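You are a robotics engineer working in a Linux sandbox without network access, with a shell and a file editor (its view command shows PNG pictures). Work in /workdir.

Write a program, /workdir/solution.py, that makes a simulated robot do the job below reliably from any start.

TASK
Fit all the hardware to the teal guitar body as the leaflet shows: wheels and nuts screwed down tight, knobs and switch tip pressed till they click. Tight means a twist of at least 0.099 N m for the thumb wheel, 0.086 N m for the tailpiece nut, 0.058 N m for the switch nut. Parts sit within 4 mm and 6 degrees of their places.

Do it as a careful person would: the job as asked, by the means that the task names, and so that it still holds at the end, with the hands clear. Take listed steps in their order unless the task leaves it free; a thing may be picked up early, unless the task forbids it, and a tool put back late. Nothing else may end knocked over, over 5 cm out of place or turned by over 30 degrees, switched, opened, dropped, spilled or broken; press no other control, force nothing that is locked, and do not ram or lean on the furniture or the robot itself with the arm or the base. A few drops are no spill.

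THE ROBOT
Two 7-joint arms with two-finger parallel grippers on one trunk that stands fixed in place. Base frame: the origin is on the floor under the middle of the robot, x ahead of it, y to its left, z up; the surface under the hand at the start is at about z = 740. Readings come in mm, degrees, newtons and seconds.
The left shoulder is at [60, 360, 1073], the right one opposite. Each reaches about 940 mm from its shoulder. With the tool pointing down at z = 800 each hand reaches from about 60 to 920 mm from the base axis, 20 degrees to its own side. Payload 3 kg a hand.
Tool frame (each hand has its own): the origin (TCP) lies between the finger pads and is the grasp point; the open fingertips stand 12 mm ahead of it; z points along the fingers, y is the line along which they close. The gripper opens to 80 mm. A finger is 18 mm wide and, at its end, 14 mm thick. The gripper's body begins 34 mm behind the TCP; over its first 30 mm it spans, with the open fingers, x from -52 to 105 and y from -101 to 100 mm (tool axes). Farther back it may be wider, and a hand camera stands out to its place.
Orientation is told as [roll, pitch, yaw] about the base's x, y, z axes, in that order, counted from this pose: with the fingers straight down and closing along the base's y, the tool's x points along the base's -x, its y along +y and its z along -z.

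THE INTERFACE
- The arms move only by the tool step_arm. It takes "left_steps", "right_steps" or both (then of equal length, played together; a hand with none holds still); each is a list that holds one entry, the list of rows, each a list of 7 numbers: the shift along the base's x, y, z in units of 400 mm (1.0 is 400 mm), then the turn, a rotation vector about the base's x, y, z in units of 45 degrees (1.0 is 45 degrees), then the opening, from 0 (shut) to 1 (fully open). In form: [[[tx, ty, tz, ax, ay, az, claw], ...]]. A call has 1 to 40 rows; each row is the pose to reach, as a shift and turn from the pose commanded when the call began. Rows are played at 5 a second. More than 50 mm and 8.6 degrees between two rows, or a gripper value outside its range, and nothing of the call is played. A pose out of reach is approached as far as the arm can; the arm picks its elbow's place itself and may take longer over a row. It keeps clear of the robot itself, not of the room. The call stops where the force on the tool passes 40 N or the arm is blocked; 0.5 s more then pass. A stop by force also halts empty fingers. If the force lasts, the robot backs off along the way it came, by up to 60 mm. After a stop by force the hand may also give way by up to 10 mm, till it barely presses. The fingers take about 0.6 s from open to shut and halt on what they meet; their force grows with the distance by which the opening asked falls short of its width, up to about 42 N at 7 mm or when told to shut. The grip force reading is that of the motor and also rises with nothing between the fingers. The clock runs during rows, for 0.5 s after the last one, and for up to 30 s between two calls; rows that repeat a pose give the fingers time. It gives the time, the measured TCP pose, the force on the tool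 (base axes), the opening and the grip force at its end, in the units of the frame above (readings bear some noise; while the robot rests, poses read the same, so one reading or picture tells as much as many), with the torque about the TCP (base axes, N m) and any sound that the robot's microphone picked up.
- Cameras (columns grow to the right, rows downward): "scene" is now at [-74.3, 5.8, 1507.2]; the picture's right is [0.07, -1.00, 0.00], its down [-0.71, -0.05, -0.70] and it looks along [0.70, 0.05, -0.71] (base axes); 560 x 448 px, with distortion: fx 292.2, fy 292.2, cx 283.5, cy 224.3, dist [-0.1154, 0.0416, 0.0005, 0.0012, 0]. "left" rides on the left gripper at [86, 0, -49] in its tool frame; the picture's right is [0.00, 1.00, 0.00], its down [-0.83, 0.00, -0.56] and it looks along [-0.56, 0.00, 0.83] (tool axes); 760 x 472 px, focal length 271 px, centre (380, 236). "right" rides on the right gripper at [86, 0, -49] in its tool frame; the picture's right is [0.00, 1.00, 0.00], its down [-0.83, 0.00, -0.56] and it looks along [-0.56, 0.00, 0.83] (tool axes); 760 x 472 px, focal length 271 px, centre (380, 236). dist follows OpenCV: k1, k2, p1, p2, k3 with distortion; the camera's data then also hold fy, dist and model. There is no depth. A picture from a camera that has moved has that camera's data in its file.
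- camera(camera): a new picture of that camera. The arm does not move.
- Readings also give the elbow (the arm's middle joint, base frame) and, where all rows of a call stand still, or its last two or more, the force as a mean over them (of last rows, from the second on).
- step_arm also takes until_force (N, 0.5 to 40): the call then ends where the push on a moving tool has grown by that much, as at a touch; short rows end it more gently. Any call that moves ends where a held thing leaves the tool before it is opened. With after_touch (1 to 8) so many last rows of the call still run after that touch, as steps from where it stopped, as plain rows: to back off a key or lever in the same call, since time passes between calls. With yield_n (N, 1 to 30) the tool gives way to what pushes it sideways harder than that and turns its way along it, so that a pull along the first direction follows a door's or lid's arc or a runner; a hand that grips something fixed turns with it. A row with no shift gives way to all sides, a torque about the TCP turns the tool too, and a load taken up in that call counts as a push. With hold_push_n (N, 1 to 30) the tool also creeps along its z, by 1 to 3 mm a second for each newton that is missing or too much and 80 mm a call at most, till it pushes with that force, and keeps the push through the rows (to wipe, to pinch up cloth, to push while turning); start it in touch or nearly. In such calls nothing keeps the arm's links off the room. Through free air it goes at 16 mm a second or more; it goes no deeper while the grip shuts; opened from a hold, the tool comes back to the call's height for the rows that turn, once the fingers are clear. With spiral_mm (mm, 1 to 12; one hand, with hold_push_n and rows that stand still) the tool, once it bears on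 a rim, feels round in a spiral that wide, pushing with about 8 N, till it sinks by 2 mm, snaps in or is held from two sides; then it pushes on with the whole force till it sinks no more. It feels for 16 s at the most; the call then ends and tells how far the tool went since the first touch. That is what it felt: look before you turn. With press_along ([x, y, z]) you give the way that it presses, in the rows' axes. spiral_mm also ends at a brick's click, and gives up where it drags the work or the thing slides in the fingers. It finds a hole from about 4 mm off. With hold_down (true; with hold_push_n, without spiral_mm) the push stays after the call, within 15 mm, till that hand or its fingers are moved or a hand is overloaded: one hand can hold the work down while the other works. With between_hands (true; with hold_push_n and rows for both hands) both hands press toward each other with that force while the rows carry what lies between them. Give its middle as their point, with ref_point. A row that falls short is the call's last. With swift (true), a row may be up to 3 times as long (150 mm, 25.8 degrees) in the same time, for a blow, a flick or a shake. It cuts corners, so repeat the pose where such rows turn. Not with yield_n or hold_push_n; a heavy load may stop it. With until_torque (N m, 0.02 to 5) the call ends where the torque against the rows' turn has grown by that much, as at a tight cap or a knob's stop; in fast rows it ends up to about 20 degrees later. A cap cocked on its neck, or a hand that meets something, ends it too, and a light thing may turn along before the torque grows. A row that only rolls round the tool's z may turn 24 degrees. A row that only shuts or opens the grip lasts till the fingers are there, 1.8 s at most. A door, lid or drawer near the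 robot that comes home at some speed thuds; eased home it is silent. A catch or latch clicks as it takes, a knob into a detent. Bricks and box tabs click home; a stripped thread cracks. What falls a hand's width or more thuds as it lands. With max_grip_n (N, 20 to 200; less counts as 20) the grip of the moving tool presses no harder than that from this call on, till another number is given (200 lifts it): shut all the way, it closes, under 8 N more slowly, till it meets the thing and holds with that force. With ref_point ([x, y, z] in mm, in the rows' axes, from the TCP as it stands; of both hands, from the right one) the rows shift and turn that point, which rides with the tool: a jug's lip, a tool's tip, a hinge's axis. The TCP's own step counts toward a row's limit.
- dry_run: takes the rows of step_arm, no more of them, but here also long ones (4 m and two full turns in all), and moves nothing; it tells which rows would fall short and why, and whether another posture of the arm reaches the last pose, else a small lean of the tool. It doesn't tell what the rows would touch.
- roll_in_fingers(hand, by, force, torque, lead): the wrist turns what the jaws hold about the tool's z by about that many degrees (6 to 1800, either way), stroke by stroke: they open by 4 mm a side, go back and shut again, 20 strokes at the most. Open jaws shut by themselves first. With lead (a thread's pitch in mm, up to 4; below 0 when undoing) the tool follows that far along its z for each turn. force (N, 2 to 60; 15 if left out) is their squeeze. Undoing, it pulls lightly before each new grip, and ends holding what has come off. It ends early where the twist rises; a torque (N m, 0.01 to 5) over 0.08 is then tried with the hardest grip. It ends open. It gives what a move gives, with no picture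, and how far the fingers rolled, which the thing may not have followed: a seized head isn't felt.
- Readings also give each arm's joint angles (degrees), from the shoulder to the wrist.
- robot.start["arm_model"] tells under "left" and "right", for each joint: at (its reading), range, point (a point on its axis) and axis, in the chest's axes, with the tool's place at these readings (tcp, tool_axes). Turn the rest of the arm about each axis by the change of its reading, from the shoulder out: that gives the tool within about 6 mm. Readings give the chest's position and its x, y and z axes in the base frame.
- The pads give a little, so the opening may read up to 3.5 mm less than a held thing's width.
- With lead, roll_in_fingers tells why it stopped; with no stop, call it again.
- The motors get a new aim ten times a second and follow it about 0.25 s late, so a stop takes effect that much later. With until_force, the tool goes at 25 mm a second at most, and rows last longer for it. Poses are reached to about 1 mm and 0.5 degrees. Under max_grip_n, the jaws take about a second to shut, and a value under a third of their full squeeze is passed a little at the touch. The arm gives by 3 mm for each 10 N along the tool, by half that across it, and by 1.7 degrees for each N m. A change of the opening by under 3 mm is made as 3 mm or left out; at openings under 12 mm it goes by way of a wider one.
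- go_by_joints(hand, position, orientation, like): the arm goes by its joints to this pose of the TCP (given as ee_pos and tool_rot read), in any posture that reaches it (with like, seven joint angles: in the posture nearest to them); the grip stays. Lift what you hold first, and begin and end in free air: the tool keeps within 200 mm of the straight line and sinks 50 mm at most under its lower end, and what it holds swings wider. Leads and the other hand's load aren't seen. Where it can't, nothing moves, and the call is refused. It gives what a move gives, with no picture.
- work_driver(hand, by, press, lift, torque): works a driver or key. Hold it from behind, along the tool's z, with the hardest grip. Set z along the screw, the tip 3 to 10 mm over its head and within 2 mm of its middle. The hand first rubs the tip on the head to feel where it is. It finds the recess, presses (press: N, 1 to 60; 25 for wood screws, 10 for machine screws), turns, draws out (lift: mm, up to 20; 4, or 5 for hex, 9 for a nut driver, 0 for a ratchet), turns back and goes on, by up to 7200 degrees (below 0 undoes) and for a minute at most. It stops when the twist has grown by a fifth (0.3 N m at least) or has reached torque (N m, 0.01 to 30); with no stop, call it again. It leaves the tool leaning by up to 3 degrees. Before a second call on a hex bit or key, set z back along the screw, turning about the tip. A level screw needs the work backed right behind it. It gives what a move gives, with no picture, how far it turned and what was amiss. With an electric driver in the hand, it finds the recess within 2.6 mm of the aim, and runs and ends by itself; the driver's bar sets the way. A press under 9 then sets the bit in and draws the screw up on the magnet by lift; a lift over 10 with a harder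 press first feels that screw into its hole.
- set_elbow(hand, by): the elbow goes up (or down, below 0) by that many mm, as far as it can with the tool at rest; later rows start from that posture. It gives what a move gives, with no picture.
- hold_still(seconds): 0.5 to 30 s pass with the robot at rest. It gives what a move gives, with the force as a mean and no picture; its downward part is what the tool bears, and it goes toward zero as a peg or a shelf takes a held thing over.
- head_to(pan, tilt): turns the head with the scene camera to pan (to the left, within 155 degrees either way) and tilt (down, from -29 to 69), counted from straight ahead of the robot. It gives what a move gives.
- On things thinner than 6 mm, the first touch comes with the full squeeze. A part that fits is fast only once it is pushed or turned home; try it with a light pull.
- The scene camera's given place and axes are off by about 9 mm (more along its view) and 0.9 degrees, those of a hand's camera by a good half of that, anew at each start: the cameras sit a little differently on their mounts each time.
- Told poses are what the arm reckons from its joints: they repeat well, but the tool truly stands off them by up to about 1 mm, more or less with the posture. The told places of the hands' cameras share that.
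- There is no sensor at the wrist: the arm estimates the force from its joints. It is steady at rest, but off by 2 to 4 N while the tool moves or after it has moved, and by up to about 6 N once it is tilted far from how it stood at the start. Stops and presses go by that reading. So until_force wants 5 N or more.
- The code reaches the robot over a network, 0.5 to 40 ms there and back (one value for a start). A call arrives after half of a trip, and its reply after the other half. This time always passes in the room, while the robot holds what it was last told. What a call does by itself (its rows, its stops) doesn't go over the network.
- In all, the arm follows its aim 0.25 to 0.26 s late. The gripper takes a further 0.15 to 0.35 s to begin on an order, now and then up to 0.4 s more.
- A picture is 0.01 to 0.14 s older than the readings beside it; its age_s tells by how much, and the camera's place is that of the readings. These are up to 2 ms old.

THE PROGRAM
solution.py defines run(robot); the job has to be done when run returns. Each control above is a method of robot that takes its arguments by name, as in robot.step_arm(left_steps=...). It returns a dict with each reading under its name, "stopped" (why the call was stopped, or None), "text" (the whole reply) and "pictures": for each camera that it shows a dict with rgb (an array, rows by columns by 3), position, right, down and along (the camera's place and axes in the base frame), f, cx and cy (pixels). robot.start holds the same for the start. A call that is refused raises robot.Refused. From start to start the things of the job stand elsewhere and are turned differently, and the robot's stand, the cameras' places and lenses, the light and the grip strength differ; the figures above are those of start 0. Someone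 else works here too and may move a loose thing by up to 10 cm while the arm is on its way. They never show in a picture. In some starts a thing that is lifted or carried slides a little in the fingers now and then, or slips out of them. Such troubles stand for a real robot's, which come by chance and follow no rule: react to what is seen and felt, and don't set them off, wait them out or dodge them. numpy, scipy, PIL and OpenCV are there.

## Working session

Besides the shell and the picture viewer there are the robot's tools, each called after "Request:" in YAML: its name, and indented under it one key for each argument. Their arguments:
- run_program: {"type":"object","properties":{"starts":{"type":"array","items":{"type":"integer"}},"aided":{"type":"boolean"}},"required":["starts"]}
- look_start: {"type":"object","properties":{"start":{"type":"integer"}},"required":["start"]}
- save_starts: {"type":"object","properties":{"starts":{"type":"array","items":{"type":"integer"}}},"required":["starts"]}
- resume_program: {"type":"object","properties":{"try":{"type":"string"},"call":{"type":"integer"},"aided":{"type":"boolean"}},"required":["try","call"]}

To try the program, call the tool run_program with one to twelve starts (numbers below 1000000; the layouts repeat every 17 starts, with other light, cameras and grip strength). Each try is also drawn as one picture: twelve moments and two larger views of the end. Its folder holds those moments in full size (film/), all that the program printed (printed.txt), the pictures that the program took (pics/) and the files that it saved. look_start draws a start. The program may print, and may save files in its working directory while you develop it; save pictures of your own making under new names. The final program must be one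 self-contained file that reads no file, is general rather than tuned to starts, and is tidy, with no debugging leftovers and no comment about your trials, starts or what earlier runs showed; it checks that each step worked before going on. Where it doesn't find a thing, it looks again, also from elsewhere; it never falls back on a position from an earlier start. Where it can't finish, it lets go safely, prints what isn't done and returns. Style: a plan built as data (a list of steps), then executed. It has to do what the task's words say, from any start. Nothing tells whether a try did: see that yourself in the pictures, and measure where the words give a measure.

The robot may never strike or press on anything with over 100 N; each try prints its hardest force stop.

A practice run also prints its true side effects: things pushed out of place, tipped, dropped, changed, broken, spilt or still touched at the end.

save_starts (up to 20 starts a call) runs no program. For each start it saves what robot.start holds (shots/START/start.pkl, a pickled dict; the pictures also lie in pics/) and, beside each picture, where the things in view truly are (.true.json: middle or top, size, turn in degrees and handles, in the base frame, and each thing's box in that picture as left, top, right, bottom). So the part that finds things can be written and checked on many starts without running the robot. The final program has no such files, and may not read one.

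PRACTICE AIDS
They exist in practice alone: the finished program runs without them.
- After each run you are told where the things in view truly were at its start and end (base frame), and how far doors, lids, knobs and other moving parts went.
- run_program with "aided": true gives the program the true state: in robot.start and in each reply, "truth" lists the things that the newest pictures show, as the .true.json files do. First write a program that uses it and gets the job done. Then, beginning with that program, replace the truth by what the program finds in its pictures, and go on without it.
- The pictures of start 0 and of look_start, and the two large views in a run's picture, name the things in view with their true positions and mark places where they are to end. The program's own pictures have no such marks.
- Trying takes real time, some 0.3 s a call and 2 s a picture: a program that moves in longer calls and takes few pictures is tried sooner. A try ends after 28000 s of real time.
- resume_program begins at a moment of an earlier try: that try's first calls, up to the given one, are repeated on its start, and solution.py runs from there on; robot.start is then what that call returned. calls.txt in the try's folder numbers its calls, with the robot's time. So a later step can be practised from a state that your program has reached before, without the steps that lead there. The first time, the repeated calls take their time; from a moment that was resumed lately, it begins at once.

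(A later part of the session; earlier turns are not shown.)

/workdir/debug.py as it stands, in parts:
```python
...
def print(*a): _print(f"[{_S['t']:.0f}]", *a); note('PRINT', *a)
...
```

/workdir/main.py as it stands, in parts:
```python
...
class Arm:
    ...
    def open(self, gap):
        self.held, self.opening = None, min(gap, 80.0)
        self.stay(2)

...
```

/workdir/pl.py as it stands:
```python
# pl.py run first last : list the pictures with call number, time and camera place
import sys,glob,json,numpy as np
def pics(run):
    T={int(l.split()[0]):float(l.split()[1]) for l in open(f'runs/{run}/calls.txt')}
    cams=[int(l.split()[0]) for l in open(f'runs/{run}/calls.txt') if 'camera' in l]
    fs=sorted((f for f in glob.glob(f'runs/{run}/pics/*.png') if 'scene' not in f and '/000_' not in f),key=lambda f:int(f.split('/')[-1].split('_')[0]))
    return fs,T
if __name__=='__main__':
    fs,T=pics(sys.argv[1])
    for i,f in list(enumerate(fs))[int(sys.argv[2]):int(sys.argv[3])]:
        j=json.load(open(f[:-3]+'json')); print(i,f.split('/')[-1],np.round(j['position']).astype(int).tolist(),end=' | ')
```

Request:
run_program:
  starts: [71,72,73,74,75,76,77,78,79,80,81,82]
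  aided: false

```text
start 71: the program ran to its end; ended at 1521 s after 1002 calls; force stops 0; side effects: none; picture: runs/032_start71/film.png
truly, at the start (base frame, mm): guitar body middle [497.0, -20.0, 775.0], turned -91.0 degrees; gold pickup middle [421.0, 232.0, 755.0], turned -155.0 degrees; pickup ring middle [523.0, 453.0, 744.0], turned -2.0 degrees; black pickup middle [343.0, 373.0, 755.0], turned 61.0 degrees; pickup ring middle [470.0, 352.0, 744.0], turned -74.0 degrees; guitar bridge middle [687.0, 244.0, 747.0], turned -68.0 degrees; tailpiece middle [671.0, 340.0, 746.0], turned 52.0 degrees; switch ring middle [430.0, -417.0, 759.0], turned -81.0 degrees; thumb wheel middle [725.0, -464.0, 744.0], turned 95.0 degrees; tailpiece nut middle [559.0, -434.0, 745.0], turned -154.0 degrees; thumb wheel middle [352.0, -336.0, 744.0], turned -75.0 degrees; tailpiece nut middle [603.0, -379.0, 745.0], turned -18.0 degrees; cream knob middle [416.0, -268.0, 748.0], turned -99.0 degrees; cream knob middle [362.0, -401.0, 748.0], turned -24.0 degrees; black knob middle [525.0, -297.0, 748.0], turned 83.0 degrees; black knob middle [712.0, -347.0, 748.0], turned -19.0 degrees
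truly, at the end (base frame, mm): guitar body middle [496.0, -20.0, 775.0], turned -91.0 degrees; gold pickup middle [496.0, -97.0, 781.0], turned -91.0 degrees; pickup ring middle [496.0, -96.0, 786.0], turned -91.0 degrees; black pickup middle [497.0, -14.0, 781.0], turned 89.0 degrees; pickup ring middle [497.0, -15.0, 786.0], turned -91.0 degrees; guitar bridge middle [498.0, 40.0, 800.0], turned -91.0 degrees; tailpiece middle [498.0, 92.0, 791.0], turned 89.0 degrees; switch ring middle [581.0, -142.0, 783.0], turned 38.0 degrees; thumb wheel middle [534.0, 39.0, 789.0], turned -42.0 degrees; tailpiece nut middle [457.0, 92.0, 802.0], turned 177.0 degrees; tailpiece nut middle [539.0, 91.0, 802.0], turned -168.0 degrees; cream knob middle [401.0, 19.0, 793.0], turned -131.0 degrees; cream knob middle [410.0, 97.0, 793.0], turned -55.0 degrees; black knob middle [398.0, 137.0, 793.0], turned 37.0 degrees; black knob middle [373.0, 63.0, 793.0], turned -65.0 degrees; switch nut middle [581.0, -141.0, 788.0], turned -28.0 degrees
thumb wheel: tight at 0.23 N m, with a full grip
thumb wheel: tight at 0.22 N m, with a full grip
tailpiece nut: tight at 0.18 N m, with a full grip
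tailpiece nut: tight at 0.23 N m, with a full grip
switch nut: tight at 0.19 N m, with a full grip
All the hardware is fitted.

start 72: the program ran to its end; ended at 1404 s after 928 calls; force stops 0; side effects: none; picture: runs/032_start72/film.png
truly, at the start (base frame, mm): guitar body middle [495.0, 6.0, 775.0], turned -84.0 degrees; gold pickup middle [557.0, 365.0, 755.0], turned 154.0 degrees; pickup ring middle [385.0, 276.0, 744.0], turned 93.0 degrees; black pickup middle [405.0, 350.0, 755.0], turned -92.0 degrees; pickup ring middle [434.0, 481.0, 744.0], turned -106.0 degrees; guitar bridge middle [773.0, 388.0, 747.0], turned 43.0 degrees; tailpiece middle [782.0, 163.0, 746.0], turned 107.0 degrees; switch ring middle [405.0, -399.0, 759.0], turned -79.0 degrees; thumb wheel middle [494.0, -247.0, 744.0], turned -55.0 degrees; tailpiece nut middle [382.0, -281.0, 745.0], turned -139.0 degrees; thumb wheel middle [539.0, -422.0, 744.0], turned 138.0 degrees; tailpiece nut middle [447.0, -285.0, 745.0], turned 139.0 degrees; cream knob middle [476.0, -377.0, 748.0], turned -112.0 degrees; cream knob middle [618.0, -384.0, 748.0], turned 16.0 degrees; black knob middle [555.0, -327.0, 748.0], turned 90.0 degrees; black knob middle [615.0, -254.0, 748.0], turned 81.0 degrees
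truly, at the end (base frame, mm): guitar body middle [495.0, 6.0, 775.0], turned -84.0 degrees; gold pickup middle [503.0, -71.0, 781.0], turned 96.0 degrees; pickup ring middle [495.0, 11.0, 786.0], turned 96.0 degrees; black pickup middle [494.0, 10.0, 781.0], turned -84.0 degrees; pickup ring middle [504.0, -70.0, 786.0], turned -84.0 degrees; guitar bridge middle [489.0, 65.0, 800.0], turned 96.0 degrees; tailpiece middle [484.0, 117.0, 791.0], turned 95.0 degrees; switch ring middle [594.0, -105.0, 783.0], turned 32.0 degrees; tailpiece nut middle [524.0, 121.0, 802.0], turned 146.0 degrees; tailpiece nut middle [443.0, 112.0, 802.0], turned 75.0 degrees; cream knob middle [396.0, 33.0, 793.0], turned -120.0 degrees; cream knob middle [396.0, 111.0, 793.0], turned -8.0 degrees; black knob middle [380.0, 150.0, 793.0], turned 66.0 degrees; black knob middle [363.0, 74.0, 793.0], turned 57.0 degrees; switch nut middle [594.0, -105.0, 788.0], turned 55.0 degrees; switch tip middle [594.0, -105.0, 809.0], turned -49.0 degrees
thumb wheel: tight at 0.17 N m, with a firm grip
thumb wheel: tight at 0.17 N m, with a firm grip
tailpiece nut: tight at 0.15 N m, with a firm grip
tailpiece nut: tight at 0.18 N m, with a firm grip
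switch nut: tight at 0.21 N m, with a firm grip
All the hardware is fitted.

start 73: the program ran to its end; ended at 1435 s after 924 calls; force stops 0; side effects: none; picture: runs/032_start73/film.png
truly, at the start (base frame, mm): guitar body middle [462.0, -63.0, 775.0], turned -88.0 degrees; gold pickup middle [326.0, 305.0, 755.0], turned -27.0 degrees; pickup ring middle [580.0, 403.0, 744.0], turned -11.0 degrees; black pickup middle [415.0, 202.0, 755.0], turned -1.0 degrees; pickup ring middle [465.0, 321.0, 744.0], turned 92.0 degrees; guitar bridge middle [679.0, 197.0, 747.0], turned 144.0 degrees; tailpiece middle [602.0, 222.0, 746.0], turned 1.0 degrees; switch ring middle [359.0, -367.0, 759.0], turned -112.0 degrees; thumb wheel middle [279.0, -168.0, 744.0], turned -179.0 degrees; tailpiece nut middle [497.0, -309.0, 745.0], turned -37.0 degrees; thumb wheel middle [505.0, -401.0, 744.0], turned -144.0 degrees; tailpiece nut middle [456.0, -372.0, 745.0], turned 156.0 degrees; cream knob middle [295.0, -384.0, 748.0], turned -135.0 degrees; cream knob middle [710.0, -509.0, 748.0], turned 102.0 degrees; black knob middle [624.0, -503.0, 748.0], turned 160.0 degrees; black knob middle [397.0, -300.0, 748.0], turned -57.0 degrees
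truly, at the end (base frame, mm): guitar body middle [461.0, -64.0, 775.0], turned -88.0 degrees; gold pickup middle [464.0, -140.0, 781.0], turned -88.0 degrees; pickup ring middle [465.0, -140.0, 786.0], turned -88.0 degrees; black pickup middle [461.0, -59.0, 781.0], turned 92.0 degrees; pickup ring middle [463.0, -58.0, 786.0], turned 92.0 degrees; guitar bridge middle [461.0, -4.0, 800.0], turned 92.0 degrees; tailpiece middle [459.0, 49.0, 791.0], turned 91.0 degrees; switch ring middle [552.0, -182.0, 783.0], turned -6.0 degrees; thumb wheel middle [423.0, -5.0, 789.0], turned 92.0 degrees; tailpiece nut middle [500.0, 49.0, 802.0], turned -92.0 degrees; thumb wheel middle [497.0, -3.0, 789.0], turned 72.0 degrees; tailpiece nut middle [418.0, 47.0, 802.0], turned 106.0 degrees; cream knob middle [371.0, 50.0, 793.0], turned -178.0 degrees; cream knob middle [365.0, -29.0, 793.0], turned 95.0 degrees; black knob middle [335.0, 15.0, 793.0], turned 162.0 degrees; black knob middle [358.0, 89.0, 793.0], turned -100.0 degrees
thumb wheel: tight at 0.21 N m, with a full grip
thumb wheel: tight at 0.17 N m, with a firm grip
tailpiece nut: tight at 0.18 N m, with a firm grip
tailpiece nut: tight at 0.15 N m, with a firm grip
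switch nut: tight at 0.20 N m, with a full grip
All the hardware is fitted.

start 74: the program ran to its end; ended at 1426 s after 1194 calls; force stops 1, the hardest at 40 N; side effects: none; picture: runs/032_start74/film.png
truly, at the start (base frame, mm): guitar body middle [478.0, -62.0, 775.0], turned -91.0 degrees; gold pickup middle [395.0, 270.0, 755.0], turned 12.0 degrees; pickup ring middle [454.0, 359.0, 744.0], turned 90.0 degrees; black pickup middle [322.0, 393.0, 755.0], turned -76.0 degrees; pickup ring middle [638.0, 287.0, 744.0], turned 142.0 degrees; guitar bridge middle [521.0, 233.0, 747.0], turned 127.0 degrees; tailpiece middle [753.0, 271.0, 746.0], turned -108.0 degrees; switch ring middle [376.0, -453.0, 759.0], turned -73.0 degrees; thumb wheel middle [477.0, -303.0, 744.0], turned 18.0 degrees; tailpiece nut middle [338.0, -311.0, 745.0], turned 111.0 degrees; thumb wheel middle [328.0, -513.0, 744.0], turned 4.0 degrees; tailpiece nut middle [268.0, -101.0, 745.0], turned 128.0 degrees; cream knob middle [286.0, -203.0, 748.0], turned 92.0 degrees; cream knob middle [452.0, -416.0, 748.0], turned -104.0 degrees; black knob middle [345.0, -368.0, 748.0], turned -64.0 degrees; black knob middle [673.0, -420.0, 748.0], turned -40.0 degrees
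truly, at the end (base frame, mm): guitar body middle [478.0, -63.0, 775.0], turned -91.0 degrees; gold pickup middle [395.0, 270.0, 755.0], turned 12.0 degrees; pickup ring middle [454.0, 359.0, 744.0], turned 90.0 degrees; black pickup middle [322.0, 393.0, 755.0], turned -76.0 degrees; pickup ring middle [638.0, 287.0, 744.0], turned 142.0 degrees; guitar bridge middle [480.0, -3.0, 800.0], turned 89.0 degrees; tailpiece middle [481.0, 50.0, 791.0], turned -91.0 degrees; switch ring middle [376.0, -453.0, 759.0], turned -73.0 degrees; thumb wheel middle [443.0, -2.0, 789.0], turned -40.0 degrees; tailpiece nut middle [329.0, 288.0, 751.0], turned 150.0 degrees; thumb wheel middle [517.0, -4.0, 789.0], turned -116.0 degrees; tailpiece nut middle [522.0, 48.0, 802.0], turned -73.0 degrees; cream knob middle [286.0, -203.0, 748.0], turned 92.0 degrees; cream knob middle [452.0, -416.0, 748.0], turned -104.0 degrees; black knob middle [345.0, -368.0, 748.0], turned -64.0 degrees; black knob middle [673.0, -420.0, 748.0], turned -40.0 degrees
thumb wheel: tight at 0.20 N m, with a firm grip
thumb wheel: tight at 0.21 N m, with a full grip
tailpiece nut: tight at 0.20 N m, with a firm grip
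tailpiece nut: the tailpiece nut has left the fingers; looking again
tailpiece nut: the tailpiece nut does not take its thread; looking again
tailpiece nut: something lies where a part was to be put down; looking again
tailpiece nut: the tailpiece nut has left the fingers; looking again
tailpiece nut: the tailpiece nut does not take its thread; looking again
tailpiece nut: no way is clear for the right hand; looking again
tailpiece nut: no way is clear for the right hand; looking again
tailpiece nut: no way is clear for the right hand; looking again
Stopping: the tailpiece nut could not be fitted.
Not done: tailpiece nut, black pickup, gold pickup, pickup ring, pickup ring, switch ring, switch nut, switch tip, cream knob, cream knob, black knob, black knob

start 75: the program ran to its end; ended at 1414 s after 903 calls; force stops 1, the hardest at 40 N; side effects: none; picture: runs/032_start75/film.png
truly, at the start (base frame, mm): guitar body middle [565.0, -18.0, 775.0], turned -90.0 degrees; gold pickup middle [427.0, 273.0, 755.0], turned 110.0 degrees; pickup ring middle [707.0, 370.0, 744.0], turned 87.0 degrees; black pickup middle [573.0, 395.0, 755.0], turned 4.0 degrees; pickup ring middle [435.0, 429.0, 744.0], turned 99.0 degrees; guitar bridge middle [592.0, 238.0, 747.0], turned 48.0 degrees; tailpiece middle [769.0, 274.0, 746.0], turned 158.0 degrees; switch ring middle [569.0, -323.0, 759.0], turned -99.0 degrees; thumb wheel middle [456.0, -364.0, 744.0], turned 19.0 degrees; tailpiece nut middle [628.0, -292.0, 745.0], turned -121.0 degrees; thumb wheel middle [387.0, -422.0, 744.0], turned -19.0 degrees; tailpiece nut middle [466.0, -246.0, 745.0], turned 122.0 degrees; cream knob middle [505.0, -410.0, 748.0], turned -173.0 degrees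; cream knob middle [480.0, -471.0, 748.0], turned -114.0 degrees; black knob middle [412.0, -268.0, 748.0], turned -20.0 degrees; black knob middle [642.0, -450.0, 748.0], turned 74.0 degrees
truly, at the end (base frame, mm): guitar body middle [564.0, -18.0, 775.0], turned -90.0 degrees; gold pickup middle [564.0, -95.0, 781.0], turned 90.0 degrees; pickup ring middle [564.0, -13.0, 786.0], turned 90.0 degrees; black pickup middle [564.0, -14.0, 781.0], turned 90.0 degrees; pickup ring middle [564.0, -94.0, 786.0], turned 90.0 degrees; guitar bridge middle [566.0, 41.0, 800.0], turned 90.0 degrees; tailpiece middle [565.0, 95.0, 791.0], turned 90.0 degrees; switch ring middle [650.0, -138.0, 783.0], turned 5.0 degrees; thumb wheel middle [602.0, 42.0, 789.0], turned -132.0 degrees; tailpiece nut middle [606.0, 94.0, 802.0], turned 148.0 degrees; tailpiece nut middle [524.0, 94.0, 802.0], turned 45.0 degrees; cream knob middle [469.0, 20.0, 793.0], turned 172.0 degrees; cream knob middle [477.0, 98.0, 793.0], turned -129.0 degrees; black knob middle [440.0, 64.0, 793.0], turned -50.0 degrees; black knob middle [465.0, 138.0, 793.0], turned 62.0 degrees; switch nut middle [651.0, -138.0, 788.0], turned 131.0 degrees
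thumb wheel: tight at 0.18 N m, with a firm grip
thumb wheel: tight at 0.16 N m, with a firm grip
tailpiece nut: tight at 0.15 N m, with a firm grip
tailpiece nut: tight at 0.19 N m, with a full grip
switch nut: tight at 0.13 N m, with a firm grip
All the hardware is fitted.

start 76: the program ran to its end; ended at 1917 s after 1263 calls; force stops 0; side effects: none; picture: runs/032_start76/film.png
truly, at the start (base frame, mm): guitar body middle [439.0, -26.0, 775.0], turned -92.0 degrees; gold pickup middle [748.0, 284.0, 755.0], turned 106.0 degrees; pickup ring middle [710.0, 172.0, 744.0], turned -54.0 degrees; black pickup middle [319.0, 340.0, 755.0], turned -170.0 degrees; pickup ring middle [388.0, 230.0, 744.0], turned -81.0 degrees; guitar bridge middle [502.0, 226.0, 747.0], turned -86.0 degrees; tailpiece middle [593.0, 247.0, 746.0], turned -179.0 degrees; switch ring middle [382.0, -470.0, 759.0], turned -88.0 degrees; thumb wheel middle [344.0, -278.0, 744.0], turned -70.0 degrees; tailpiece nut middle [639.0, -408.0, 745.0], turned -68.0 degrees; thumb wheel middle [584.0, -473.0, 744.0], turned -122.0 degrees; tailpiece nut middle [368.0, -371.0, 745.0], turned -164.0 degrees; cream knob middle [447.0, -460.0, 748.0], turned -141.0 degrees; cream knob middle [649.0, -477.0, 748.0], turned 84.0 degrees; black knob middle [560.0, -290.0, 748.0], turned -83.0 degrees; black knob middle [507.0, -480.0, 748.0], turned -174.0 degrees
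truly, at the end (base frame, mm): guitar body middle [439.0, -27.0, 775.0], turned -92.0 degrees; gold pickup middle [436.0, -104.0, 781.0], turned 87.0 degrees; pickup ring middle [441.0, -21.0, 786.0], turned -92.0 degrees; black pickup middle [440.0, -22.0, 781.0], turned 88.0 degrees; pickup ring middle [437.0, -103.0, 786.0], turned -92.0 degrees; guitar bridge middle [443.0, 33.0, 800.0], turned -92.0 degrees; tailpiece middle [444.0, 85.0, 791.0], turned -93.0 degrees; switch ring middle [520.0, -149.0, 783.0], turned 29.0 degrees; tailpiece nut middle [485.0, 83.0, 802.0], turned -137.0 degrees; tailpiece nut middle [403.0, 87.0, 802.0], turned 152.0 degrees; cream knob middle [345.0, 15.0, 793.0], turned -144.0 degrees; cream knob middle [356.0, 92.0, 793.0], turned 75.0 degrees; black knob middle [318.0, 60.0, 793.0], turned -126.0 degrees; black knob middle [346.0, 133.0, 793.0], turned 169.0 degrees; switch nut middle [521.0, -150.0, 788.0], turned 109.0 degrees; switch tip middle [521.0, -150.0, 809.0], turned -93.0 degrees
thumb wheel: tight at 0.20 N m, with a full grip
thumb wheel: tight at 0.22 N m, with a full grip
tailpiece nut: tight at 0.19 N m, with a full grip
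tailpiece nut: tight at 0.16 N m, with a firm grip
switch nut: tight at 0.20 N m, with a full grip
cream knob: the cream knob has left the fingers; looking again
cream knob: the cream knob has left the fingers; looking again
cream knob: the cream knob has left the fingers; looking again
All the hardware is fitted.

start 77: the program ran to its end; ended at 1450 s after 941 calls; force stops 1, the hardest at 40 N; side effects: none; picture: runs/032_start77/film.png
truly, at the start (base frame, mm): guitar body middle [551.0, 7.0, 775.0], turned -85.0 degrees; gold pickup middle [463.0, 392.0, 755.0], turned 29.0 degrees; pickup ring middle [617.0, 263.0, 744.0], turned -91.0 degrees; black pickup middle [420.0, 251.0, 755.0], turned 89.0 degrees; pickup ring middle [599.0, 440.0, 744.0], turned 42.0 degrees; guitar bridge middle [769.0, 415.0, 747.0], turned -38.0 degrees; tailpiece middle [700.0, 396.0, 746.0], turned -4.0 degrees; switch ring middle [625.0, -338.0, 759.0], turned -108.0 degrees; thumb wheel middle [540.0, -352.0, 744.0], turned 126.0 degrees; tailpiece nut middle [698.0, -441.0, 745.0], turned 137.0 degrees; thumb wheel middle [476.0, -305.0, 744.0], turned -42.0 degrees; tailpiece nut middle [465.0, -415.0, 745.0], turned -147.0 degrees; cream knob middle [458.0, -357.0, 748.0], turned 69.0 degrees; cream knob middle [481.0, -234.0, 748.0], turned 175.0 degrees; black knob middle [647.0, -405.0, 748.0], turned 170.0 degrees; black knob middle [559.0, -287.0, 748.0], turned 101.0 degrees
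truly, at the end (base frame, mm): guitar body middle [549.0, 6.0, 775.0], turned -85.0 degrees; gold pickup middle [556.0, -71.0, 781.0], turned 95.0 degrees; pickup ring middle [556.0, -71.0, 786.0], turned -85.0 degrees; black pickup middle [549.0, 11.0, 781.0], turned 95.0 degrees; pickup ring middle [549.0, 11.0, 786.0], turned 95.0 degrees; guitar bridge middle [545.0, 66.0, 800.0], turned -84.0 degrees; tailpiece middle [541.0, 119.0, 791.0], turned -85.0 degrees; switch ring middle [647.0, -106.0, 783.0], turned 2.0 degrees; tailpiece nut middle [581.0, 121.0, 802.0], turned 80.0 degrees; thumb wheel middle [581.0, 69.0, 789.0], turned 159.0 degrees; tailpiece nut middle [499.0, 114.0, 802.0], turned 169.0 degrees; cream knob middle [452.0, 114.0, 793.0], turned 30.0 degrees; cream knob middle [451.0, 35.0, 793.0], turned 150.0 degrees; black knob middle [436.0, 152.0, 793.0], turned 160.0 degrees; black knob middle [418.0, 76.0, 793.0], turned 76.0 degrees; switch nut middle [647.0, -106.0, 788.0], turned 44.0 degrees
thumb wheel: tight at 0.21 N m, with a full grip
thumb wheel: tight at 0.18 N m, with a firm grip
tailpiece nut: tight at 0.20 N m, with a full grip
tailpiece nut: tight at 0.20 N m, with a full grip
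switch nut: tight at 0.17 N m, with a full grip
All the hardware is fitted.

start 78: the program ran to its end; ended at 2921 s after 1900 calls; force stops 1, the hardest at 40 N; side effects: none; picture: runs/032_start78/film.png
truly, at the start (base frame, mm): guitar body middle [559.0, -16.0, 775.0], turned -90.0 degrees; gold pickup middle [441.0, 300.0, 755.0], turned 116.0 degrees; pickup ring middle [681.0, 258.0, 744.0], turned -102.0 degrees; black pickup middle [569.0, 253.0, 755.0], turned 81.0 degrees; pickup ring middle [619.0, 444.0, 744.0], turned -10.0 degrees; guitar bridge middle [799.0, 171.0, 747.0], turned 119.0 degrees; tailpiece middle [778.0, 273.0, 746.0], turned 175.0 degrees; switch ring middle [541.0, -278.0, 759.0], turned -65.0 degrees; thumb wheel middle [430.0, -407.0, 744.0], turned 168.0 degrees; tailpiece nut middle [648.0, -286.0, 745.0], turned 156.0 degrees; thumb wheel middle [380.0, -31.0, 744.0], turned 85.0 degrees; tailpiece nut middle [814.0, -365.0, 745.0], turned -23.0 degrees; cream knob middle [535.0, -439.0, 748.0], turned -17.0 degrees; cream knob middle [620.0, -390.0, 748.0], turned -164.0 degrees; black knob middle [672.0, -451.0, 748.0], turned -101.0 degrees; black knob middle [413.0, -265.0, 748.0], turned 59.0 degrees
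truly, at the end (base frame, mm): guitar body middle [557.0, -17.0, 775.0], turned -90.0 degrees; gold pickup middle [557.0, -94.0, 781.0], turned 90.0 degrees; pickup ring middle [557.0, -94.0, 786.0], turned -90.0 degrees; black pickup middle [557.0, -12.0, 781.0], turned 89.0 degrees; pickup ring middle [558.0, -12.0, 786.0], turned -90.0 degrees; guitar bridge middle [558.0, 42.0, 800.0], turned -90.0 degrees; tailpiece middle [559.0, 94.0, 791.0], turned -91.0 degrees; switch ring middle [644.0, -138.0, 783.0], turned 25.0 degrees; thumb wheel middle [521.0, 43.0, 789.0], turned 124.0 degrees; tailpiece nut middle [599.0, 95.0, 802.0], turned 102.0 degrees; thumb wheel middle [595.0, 43.0, 789.0], turned -109.0 degrees; tailpiece nut middle [517.0, 95.0, 802.0], turned -145.0 degrees; cream knob middle [462.0, 21.0, 793.0], turned -18.0 degrees; cream knob middle [470.0, 99.0, 793.0], turned 125.0 degrees; black knob middle [433.0, 65.0, 793.0], turned -98.0 degrees; black knob middle [458.0, 139.0, 793.0], turned 15.0 degrees
thumb wheel: tight at 0.24 N m, with a full grip
thumb wheel: tight at 0.19 N m, with a full grip
bridge: the bridge could not be picked up; looking again
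bridge: the bridge has left the fingers; looking again
tailpiece nut: tight at 0.22 N m, with a full grip
tailpiece nut: tight at 0.20 N m, with a full grip
pickup ring: the pickup ring has left the fingers; looking again
switch nut: tight at 0.14 N m, with a firm grip
switch tip: the switch tip has left the fingers; looking again
cream knob: the cream knob has left the fingers; looking again
All the hardware is fitted.

start 79: the program ran to its end; ended at 1482 s after 952 calls; force stops 1, the hardest at 40 N; side effects: none; picture: runs/032_start79/film.png
truly, at the start (base frame, mm): guitar body middle [665.0, 82.0, 775.0], turned -90.0 degrees; gold pickup middle [604.0, 338.0, 755.0], turned -75.0 degrees; pickup ring middle [734.0, 351.0, 744.0], turned 80.0 degrees; black pickup middle [609.0, 508.0, 755.0], turned 159.0 degrees; pickup ring middle [523.0, 456.0, 744.0], turned 164.0 degrees; guitar bridge middle [679.0, 420.0, 747.0], turned 87.0 degrees; tailpiece middle [818.0, 442.0, 746.0], turned -124.0 degrees; switch ring middle [611.0, -304.0, 759.0], turned -104.0 degrees; thumb wheel middle [637.0, -364.0, 744.0], turned 18.0 degrees; tailpiece nut middle [594.0, -238.0, 745.0], turned -152.0 degrees; thumb wheel middle [675.0, -232.0, 744.0], turned 18.0 degrees; tailpiece nut middle [647.0, -148.0, 745.0], turned -125.0 degrees; cream knob middle [728.0, -154.0, 748.0], turned 60.0 degrees; cream knob middle [541.0, -259.0, 748.0], turned 38.0 degrees; black knob middle [569.0, -150.0, 748.0], turned -179.0 degrees; black knob middle [491.0, -301.0, 748.0], turned 111.0 degrees
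truly, at the end (base frame, mm): guitar body middle [663.0, 82.0, 775.0], turned -90.0 degrees; gold pickup middle [664.0, 5.0, 781.0], turned -89.0 degrees; pickup ring middle [664.0, 87.0, 786.0], turned 90.0 degrees; black pickup middle [664.0, 87.0, 781.0], turned 90.0 degrees; pickup ring middle [665.0, 6.0, 786.0], turned 91.0 degrees; guitar bridge middle [664.0, 143.0, 800.0], turned 90.0 degrees; tailpiece middle [664.0, 194.0, 791.0], turned -90.0 degrees; switch ring middle [752.0, -38.0, 783.0], turned 1.0 degrees; thumb wheel middle [700.0, 142.0, 789.0], turned -103.0 degrees; tailpiece nut middle [622.0, 193.0, 802.0], turned 110.0 degrees; thumb wheel middle [626.0, 142.0, 789.0], turned -31.0 degrees; tailpiece nut middle [704.0, 194.0, 802.0], turned 72.0 degrees; cream knob middle [568.0, 119.0, 793.0], turned 30.0 degrees; cream knob middle [575.0, 197.0, 793.0], turned -21.0 degrees; black knob middle [563.0, 237.0, 793.0], turned 126.0 degrees; black knob middle [538.0, 163.0, 793.0], turned 92.0 degrees
thumb wheel: tight at 0.26 N m, with a full grip
thumb wheel: tight at 0.19 N m, with a firm grip
tailpiece nut: tight at 0.17 N m, with a firm grip
tailpiece nut: tight at 0.16 N m, with a firm grip
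switch nut: tight at 0.14 N m, with a firm grip
All the hardware is fitted.

start 80: the program ran to its end; ended at 1658 s after 1068 calls; force stops 2, the hardest at 40 N; side effects: none; picture: runs/032_start80/film.png
truly, at the start (base frame, mm): guitar body middle [574.0, -3.0, 775.0], turned -93.0 degrees; gold pickup middle [474.0, 449.0, 755.0], turned -87.0 degrees; pickup ring middle [717.0, 394.0, 744.0], turned -29.0 degrees; black pickup middle [451.0, 375.0, 755.0], turned -85.0 degrees; pickup ring middle [574.0, 305.0, 744.0], turned -16.0 degrees; guitar bridge middle [828.0, 236.0, 747.0], turned -37.0 degrees; tailpiece middle [841.0, 322.0, 746.0], turned 91.0 degrees; switch ring middle [579.0, -373.0, 759.0], turned -78.0 degrees; thumb wheel middle [382.0, -25.0, 744.0], turned -138.0 degrees; tailpiece nut middle [634.0, -364.0, 745.0], turned 91.0 degrees; thumb wheel middle [400.0, -266.0, 744.0], turned 121.0 degrees; tailpiece nut middle [556.0, -284.0, 745.0], turned 114.0 degrees; cream knob middle [473.0, -384.0, 748.0], turned 35.0 degrees; cream knob middle [747.0, -411.0, 748.0], turned 12.0 degrees; black knob middle [520.0, -424.0, 748.0], turned 3.0 degrees; black knob middle [450.0, -244.0, 748.0], turned -156.0 degrees
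truly, at the end (base frame, mm): guitar body middle [574.0, -2.0, 775.0], turned -93.0 degrees; gold pickup middle [570.0, -79.0, 781.0], turned -93.0 degrees; pickup ring middle [571.0, -79.0, 786.0], turned -93.0 degrees; black pickup middle [574.0, 2.0, 781.0], turned -93.0 degrees; pickup ring middle [575.0, 3.0, 786.0], turned -93.0 degrees; guitar bridge middle [578.0, 57.0, 800.0], turned 87.0 degrees; tailpiece middle [580.0, 109.0, 791.0], turned -94.0 degrees; switch ring middle [654.0, -126.0, 783.0], turned 23.0 degrees; thumb wheel middle [541.0, 59.0, 789.0], turned 126.0 degrees; tailpiece nut middle [622.0, 107.0, 802.0], turned -57.0 degrees; thumb wheel middle [615.0, 55.0, 789.0], turned -48.0 degrees; tailpiece nut middle [540.0, 111.0, 802.0], turned 37.0 degrees; cream knob middle [481.0, 40.0, 793.0], turned 17.0 degrees; cream knob middle [493.0, 118.0, 793.0], turned -36.0 degrees; black knob middle [454.0, 86.0, 793.0], turned 0.0 degrees; black knob middle [483.0, 158.0, 793.0], turned 155.0 degrees
thumb wheel: tight at 0.23 N m, with a full grip
thumb wheel: tight at 0.18 N m, with a firm grip
tailpiece nut: tight at 0.17 N m, with a full grip
tailpiece nut: tight at 0.18 N m, with a full grip
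switch nut: tight at 0.21 N m, with a full grip
switch tip: the switch tip did not click; looking again
All the hardware is fitted.

start 81: the program ran to its end; ended at 1381 s after 895 calls; force stops 0; side effects: none; picture: runs/032_start81/film.png
truly, at the start (base frame, mm): guitar body middle [449.0, -69.0, 775.0], turned -88.0 degrees; gold pickup middle [383.0, 362.0, 755.0], turned -105.0 degrees; pickup ring middle [425.0, 195.0, 744.0], turned 152.0 degrees; black pickup middle [384.0, 286.0, 755.0], turned -92.0 degrees; pickup ring middle [316.0, 197.0, 744.0], turned 168.0 degrees; guitar bridge middle [631.0, 331.0, 747.0], turned -160.0 degrees; tailpiece middle [521.0, 296.0, 746.0], turned 152.0 degrees; switch ring middle [352.0, -345.0, 759.0], turned -68.0 degrees; thumb wheel middle [534.0, -296.0, 744.0], turned -68.0 degrees; tailpiece nut middle [332.0, -433.0, 745.0], turned -110.0 degrees; thumb wheel middle [362.0, -493.0, 744.0], turned 71.0 degrees; tailpiece nut middle [527.0, -359.0, 745.0], turned 160.0 degrees; cream knob middle [552.0, -425.0, 748.0], turned -93.0 degrees; cream knob middle [293.0, -368.0, 748.0], turned 103.0 degrees; black knob middle [452.0, -340.0, 748.0], turned 9.0 degrees; black knob middle [710.0, -459.0, 748.0], turned -45.0 degrees
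truly, at the end (base frame, mm): guitar body middle [449.0, -69.0, 775.0], turned -88.0 degrees; gold pickup middle [451.0, -146.0, 781.0], turned -88.0 degrees; pickup ring middle [450.0, -64.0, 786.0], turned 92.0 degrees; black pickup middle [449.0, -64.0, 781.0], turned -88.0 degrees; pickup ring middle [452.0, -146.0, 786.0], turned -88.0 degrees; guitar bridge middle [448.0, -10.0, 800.0], turned -89.0 degrees; tailpiece middle [446.0, 43.0, 791.0], turned 91.0 degrees; switch ring middle [540.0, -187.0, 783.0], turned 37.0 degrees; thumb wheel middle [485.0, -8.0, 789.0], turned 111.0 degrees; tailpiece nut middle [487.0, 44.0, 802.0], turned -174.0 degrees; thumb wheel middle [411.0, -11.0, 789.0], turned 57.0 degrees; tailpiece nut middle [405.0, 41.0, 802.0], turned 106.0 degrees; cream knob middle [358.0, 44.0, 793.0], turned -107.0 degrees; cream knob middle [353.0, -35.0, 793.0], turned 91.0 degrees; black knob middle [322.0, 9.0, 793.0], turned -4.0 degrees; black knob middle [345.0, 83.0, 793.0], turned -133.0 degrees
thumb wheel: tight at 0.17 N m, with a firm grip
thumb wheel: tight at 0.18 N m, with a firm grip
tailpiece nut: tight at 0.18 N m, with a firm grip
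tailpiece nut: tight at 0.17 N m, with a firm grip
switch nut: tight at 0.19 N m, with a full grip
All the hardware is fitted.

start 82: the program ran to its end; ended at 1412 s after 922 calls; force stops 1, the hardest at 40 N; side effects: none; picture: runs/032_start82/film.png
truly, at the start (base frame, mm): guitar body middle [515.0, -68.0, 775.0], turned -90.0 degrees; gold pickup middle [425.0, 224.0, 755.0], turned 115.0 degrees; pickup ring middle [502.0, 417.0, 744.0], turned -169.0 degrees; black pickup middle [589.0, 218.0, 755.0], turned -168.0 degrees; pickup ring middle [602.0, 397.0, 744.0], turned -110.0 degrees; guitar bridge middle [695.0, 171.0, 747.0], turned 90.0 degrees; tailpiece middle [722.0, 250.0, 746.0], turned -174.0 degrees; switch ring middle [481.0, -431.0, 759.0], turned -95.0 degrees; thumb wheel middle [583.0, -357.0, 744.0], turned -25.0 degrees; tailpiece nut middle [342.0, -454.0, 745.0], turned -133.0 degrees; thumb wheel middle [449.0, -335.0, 744.0], turned 145.0 degrees; tailpiece nut middle [319.0, -117.0, 745.0], turned 77.0 degrees; cream knob middle [524.0, -368.0, 748.0], turned -162.0 degrees; cream knob middle [392.0, -457.0, 748.0], turned 146.0 degrees; black knob middle [349.0, -504.0, 748.0], turned 100.0 degrees; black knob middle [334.0, -231.0, 748.0], turned 22.0 degrees
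truly, at the end (base frame, mm): guitar body middle [514.0, -68.0, 775.0], turned -90.0 degrees; gold pickup middle [515.0, -145.0, 781.0], turned 90.0 degrees; pickup ring middle [515.0, -145.0, 786.0], turned -90.0 degrees; black pickup middle [514.0, -63.0, 781.0], turned -90.0 degrees; pickup ring middle [515.0, -62.0, 786.0], turned -91.0 degrees; guitar bridge middle [515.0, -8.0, 800.0], turned -90.0 degrees; tailpiece middle [515.0, 44.0, 791.0], turned -90.0 degrees; switch ring middle [601.0, -188.0, 783.0], turned 26.0 degrees; thumb wheel middle [478.0, -8.0, 789.0], turned -68.0 degrees; tailpiece nut middle [556.0, 44.0, 802.0], turned -160.0 degrees; thumb wheel middle [552.0, -8.0, 789.0], turned -7.0 degrees; tailpiece nut middle [474.0, 44.0, 802.0], turned -27.0 degrees; cream knob middle [419.0, -30.0, 793.0], turned -177.0 degrees; cream knob middle [427.0, 48.0, 793.0], turned 117.0 degrees; black knob middle [390.0, 13.0, 793.0], turned 116.0 degrees; black knob middle [414.0, 88.0, 793.0], turned -54.0 degrees
thumb wheel: tight at 0.19 N m, with a firm grip
thumb wheel: tight at 0.23 N m, with a full grip
tailpiece nut: tight at 0.18 N m, with a firm grip
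tailpiece nut: tight at 0.18 N m, with a full grip
switch nut: tight at 0.13 N m, with a firm grip
All the hardware is fitted.
```

```bash
cd /workdir
python3 - <<'E'
L=[l.split() for l in open('/workdir/runs/032_start74/calls.txt')]
n=0;out=''
for l in L[480:]:
    c={'step_arm':'s','camera':'C','dry_run':'d','go_by_joints':'G'}.get(l[3],'?')
    out+=c+(f'({l[0]})' if c in 'G' else '')
import re
print(re.sub(r's{10,}',lambda m:f's*{len(m[0])} ',re.sub(r'd{4,}',lambda m:f'd*{len(m[0])} ',out)))
E
python3 pl.py 032_start74 30 200 | sed 's/\.png//g; s/_right/R/g; s/_left/L/g; s/, /,/g'
```

```text
ssssssdssCssssssdsssssdsdssCdssCdssCdsdssCdssCdssCdssCdssCdsdssCdssCdsssCsssdssssdssCdssCdsssCsssdsssddssssdssCdssCdssCdsdssCdssCdssCdssCdssCdsdssCdssCdsssCsssdssssdssCdssCdsdsssCsssddsdsdssCdsdssCdssCdssCdssCdssCdsdssCdssCdsssCsssdssCssssssdssCsssssdssssdssCdssCdssCdsdssCdssCdssCdssCdssCdsdssCdssCdsssCsssdssssdssCdssCdsd*22 sG(826)d*24 ssCdsdssCdssCdssCdssCdssCdssCdssCdsssCsssd*22 sd*48 sd*52 sd*52 sd*49 sd*49 sG(1170)dsssssdssdssCdssCds
30 469R [335,-32,971] | 31 473R [428,-117,972] | 32 477R [332,-171,973] | 33 482R [387,118,886] | 34 486R [360,22,886] | 35 490R [263,-174,980] | 36 494R [353,-272,969] | 37 499R [366,-297,894] | 38 514R [224,-221,980] | 39 518R [314,-320,970] | 40 523R [267,-288,858] | 41 530R [388,106,901] | 42 541R [387,119,885] | 43 559L [278,228,979] | 44 564L [368,128,969] | 45 568L [421,24,973] | 46 574R [335,-31,972] | 47 578R [429,-117,972] | 48 582R [332,-172,972] | 49 586R [388,118,886] | 50 590R [360,21,887] | 51 597L [330,101,979] | 52 601L [421,2,969] | 53 606L [315,222,844] | 54 618L [362,256,980] | 55 622L [453,155,969] | 56 628L [506,224,894] | 57 645L [279,227,979] | 58 649L [369,129,970] | 59 653L [421,22,972] | 60 660R [335,-32,971] | 61 664R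 [429,-117,972] | 62 668R [332,-173,973] | 63 672R [388,119,886] | 64 676R [360,21,887] | 65 682L [334,283,979] | 66 686L [425,184,969] | 67 691L [318,220,844] | 68 704L [250,229,980] | 69 708L [339,128,970] | 70 715R [324,186,894] | 71 728L [420,22,972] | 72 734R [334,-34,972] | 73 738R [428,-117,972] | 74 742R [333,-171,972] | 75 746R [387,117,887] | 76 750R [360,20,886] | 77 756L [314,236,979] | 78 760L [403,137,970] | 79 765L [278,231,843] | 80 773L [398,126,886] | 81 783L [397,125,885] | 82 797L [279,228,980] | 83 801L [369,128,970] | 84 805L [420,22,972] | 85 811R [335,-32,972] | 86 815R [428,-117,972] | 87 820R [332,-173,973] | 88 824R [386,117,885] | 89 828R [361,21,886] | 90 834L [330,100,979] | 91 838L [420,3,969] | 92 843L [313,222,843] | 93 855L [222,229,980] | 94 859L [312,129,970] | 95 913L [421,23,971] | 96 919R [336,-32,972] | 97 923R [428,-118,973] | 98 927R [333,-172,972] | 99 931R [387,119,886] | 100 935R [360,21,886] | 101 939R [220,-510,980] | 102 943R [310,-609,969] | 103 949R [297,188,894] | 104 1249L [244,336,980] | 105 1253L [312,240,970] | 
```

View /workdir/runs/032_start74/film.png

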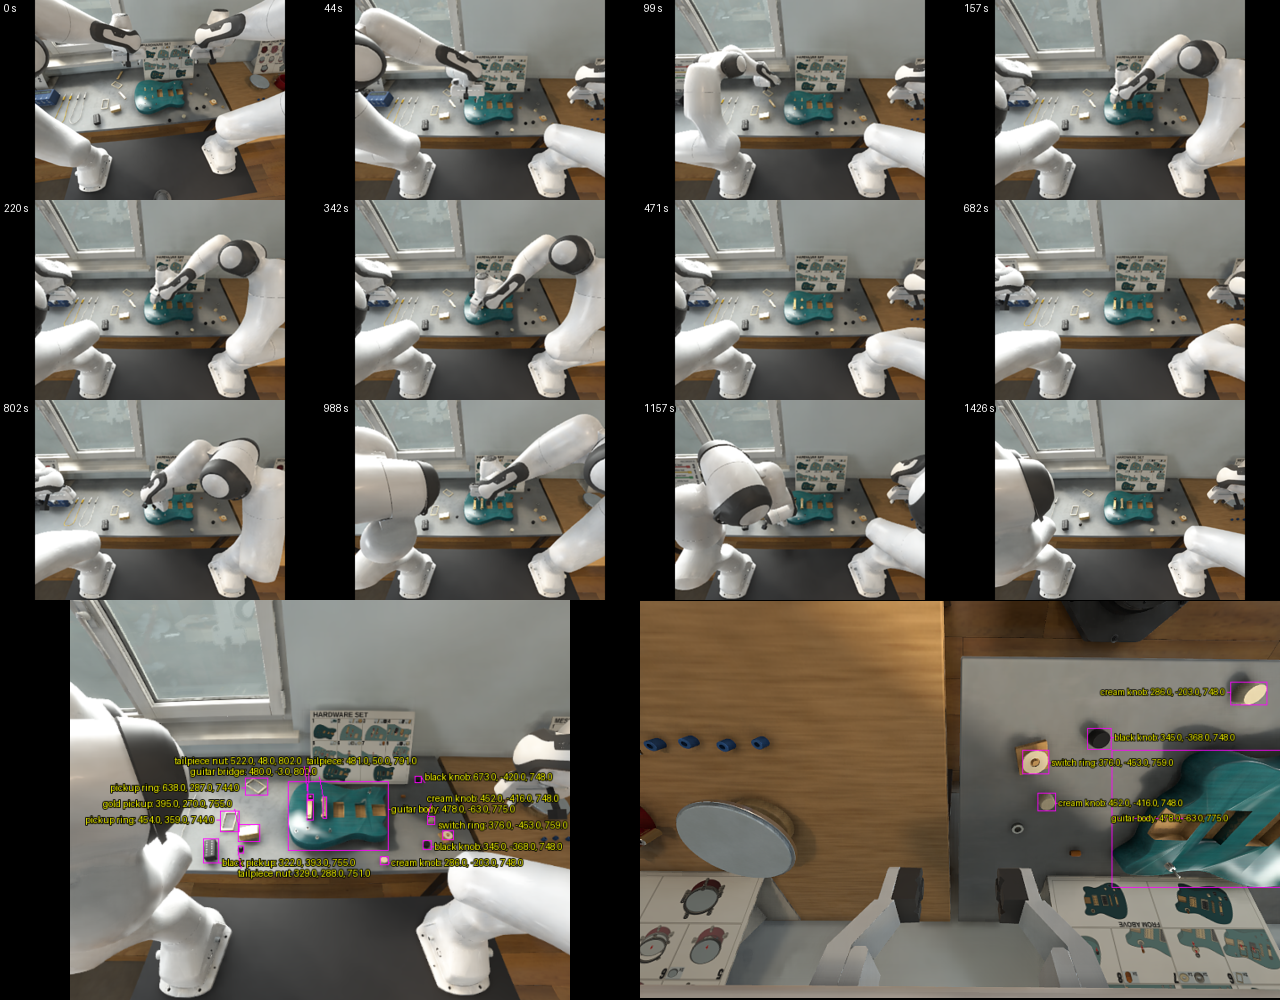

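```bash
cd /workdir && ls && wc -l solution.py src/*.py && cmp solution.py solution_032.py && echo same
```

```text
build.sh
cal1.pkl
cal1.py
cal2.pkl
cal2.py
cal3.pkl
cal3.py
cal4.py
chk31.py
debug.py
ed.py
ex1.py
ex2.py
ex3.py
ex4.py
ex5.py
ex6.py
ex7.py
ex8.py
final.py
fitg.py
geo.py
gfit.pkl
lg.sh
lib0.py
lib1.py
lk.sh
main.py
mounts.pkl
off.py
par.sh
par2.sh
pics
pl.py
runs
sheet.py
shots
solution.py
solution_031.py
solution_032.py
src
src_019
src_022
src_026
src_027
src_028
src_029
src_030
src_031
src_032
start0
t1.py
t10.py
t11.py
t12.py
t13.py
t14.py
t15.py
t16.py
t2.py
t20.py
t21.py
t22.py
t23.py
t24.py
t25.py
t26.py
t27.py
t28.py
t29.py
t3.py
t30.py
t31.py
t32.py
t33.py
t34.py
t35.py
t36.py
t4.py
t40.py
t41.py
t42.py
t43.py
t44.py
t45.py
t5.py
t50.py
t6.py
t60.py
t61.py
t62.py
t7.py
t8.py
t9.py
v
vlib.py
  2094 solution.py
    16 src/00_head.py
   197 src/10_geometry.py
   198 src/20_model.py
   135 src/30_view.py
   184 src/40_find.py
   250 src/45_parts.py
    42 src/47_room.py
   155 src/50_arm.py
   360 src/60_bench.py
   577 src/70_job.py
  4208 total
same
```

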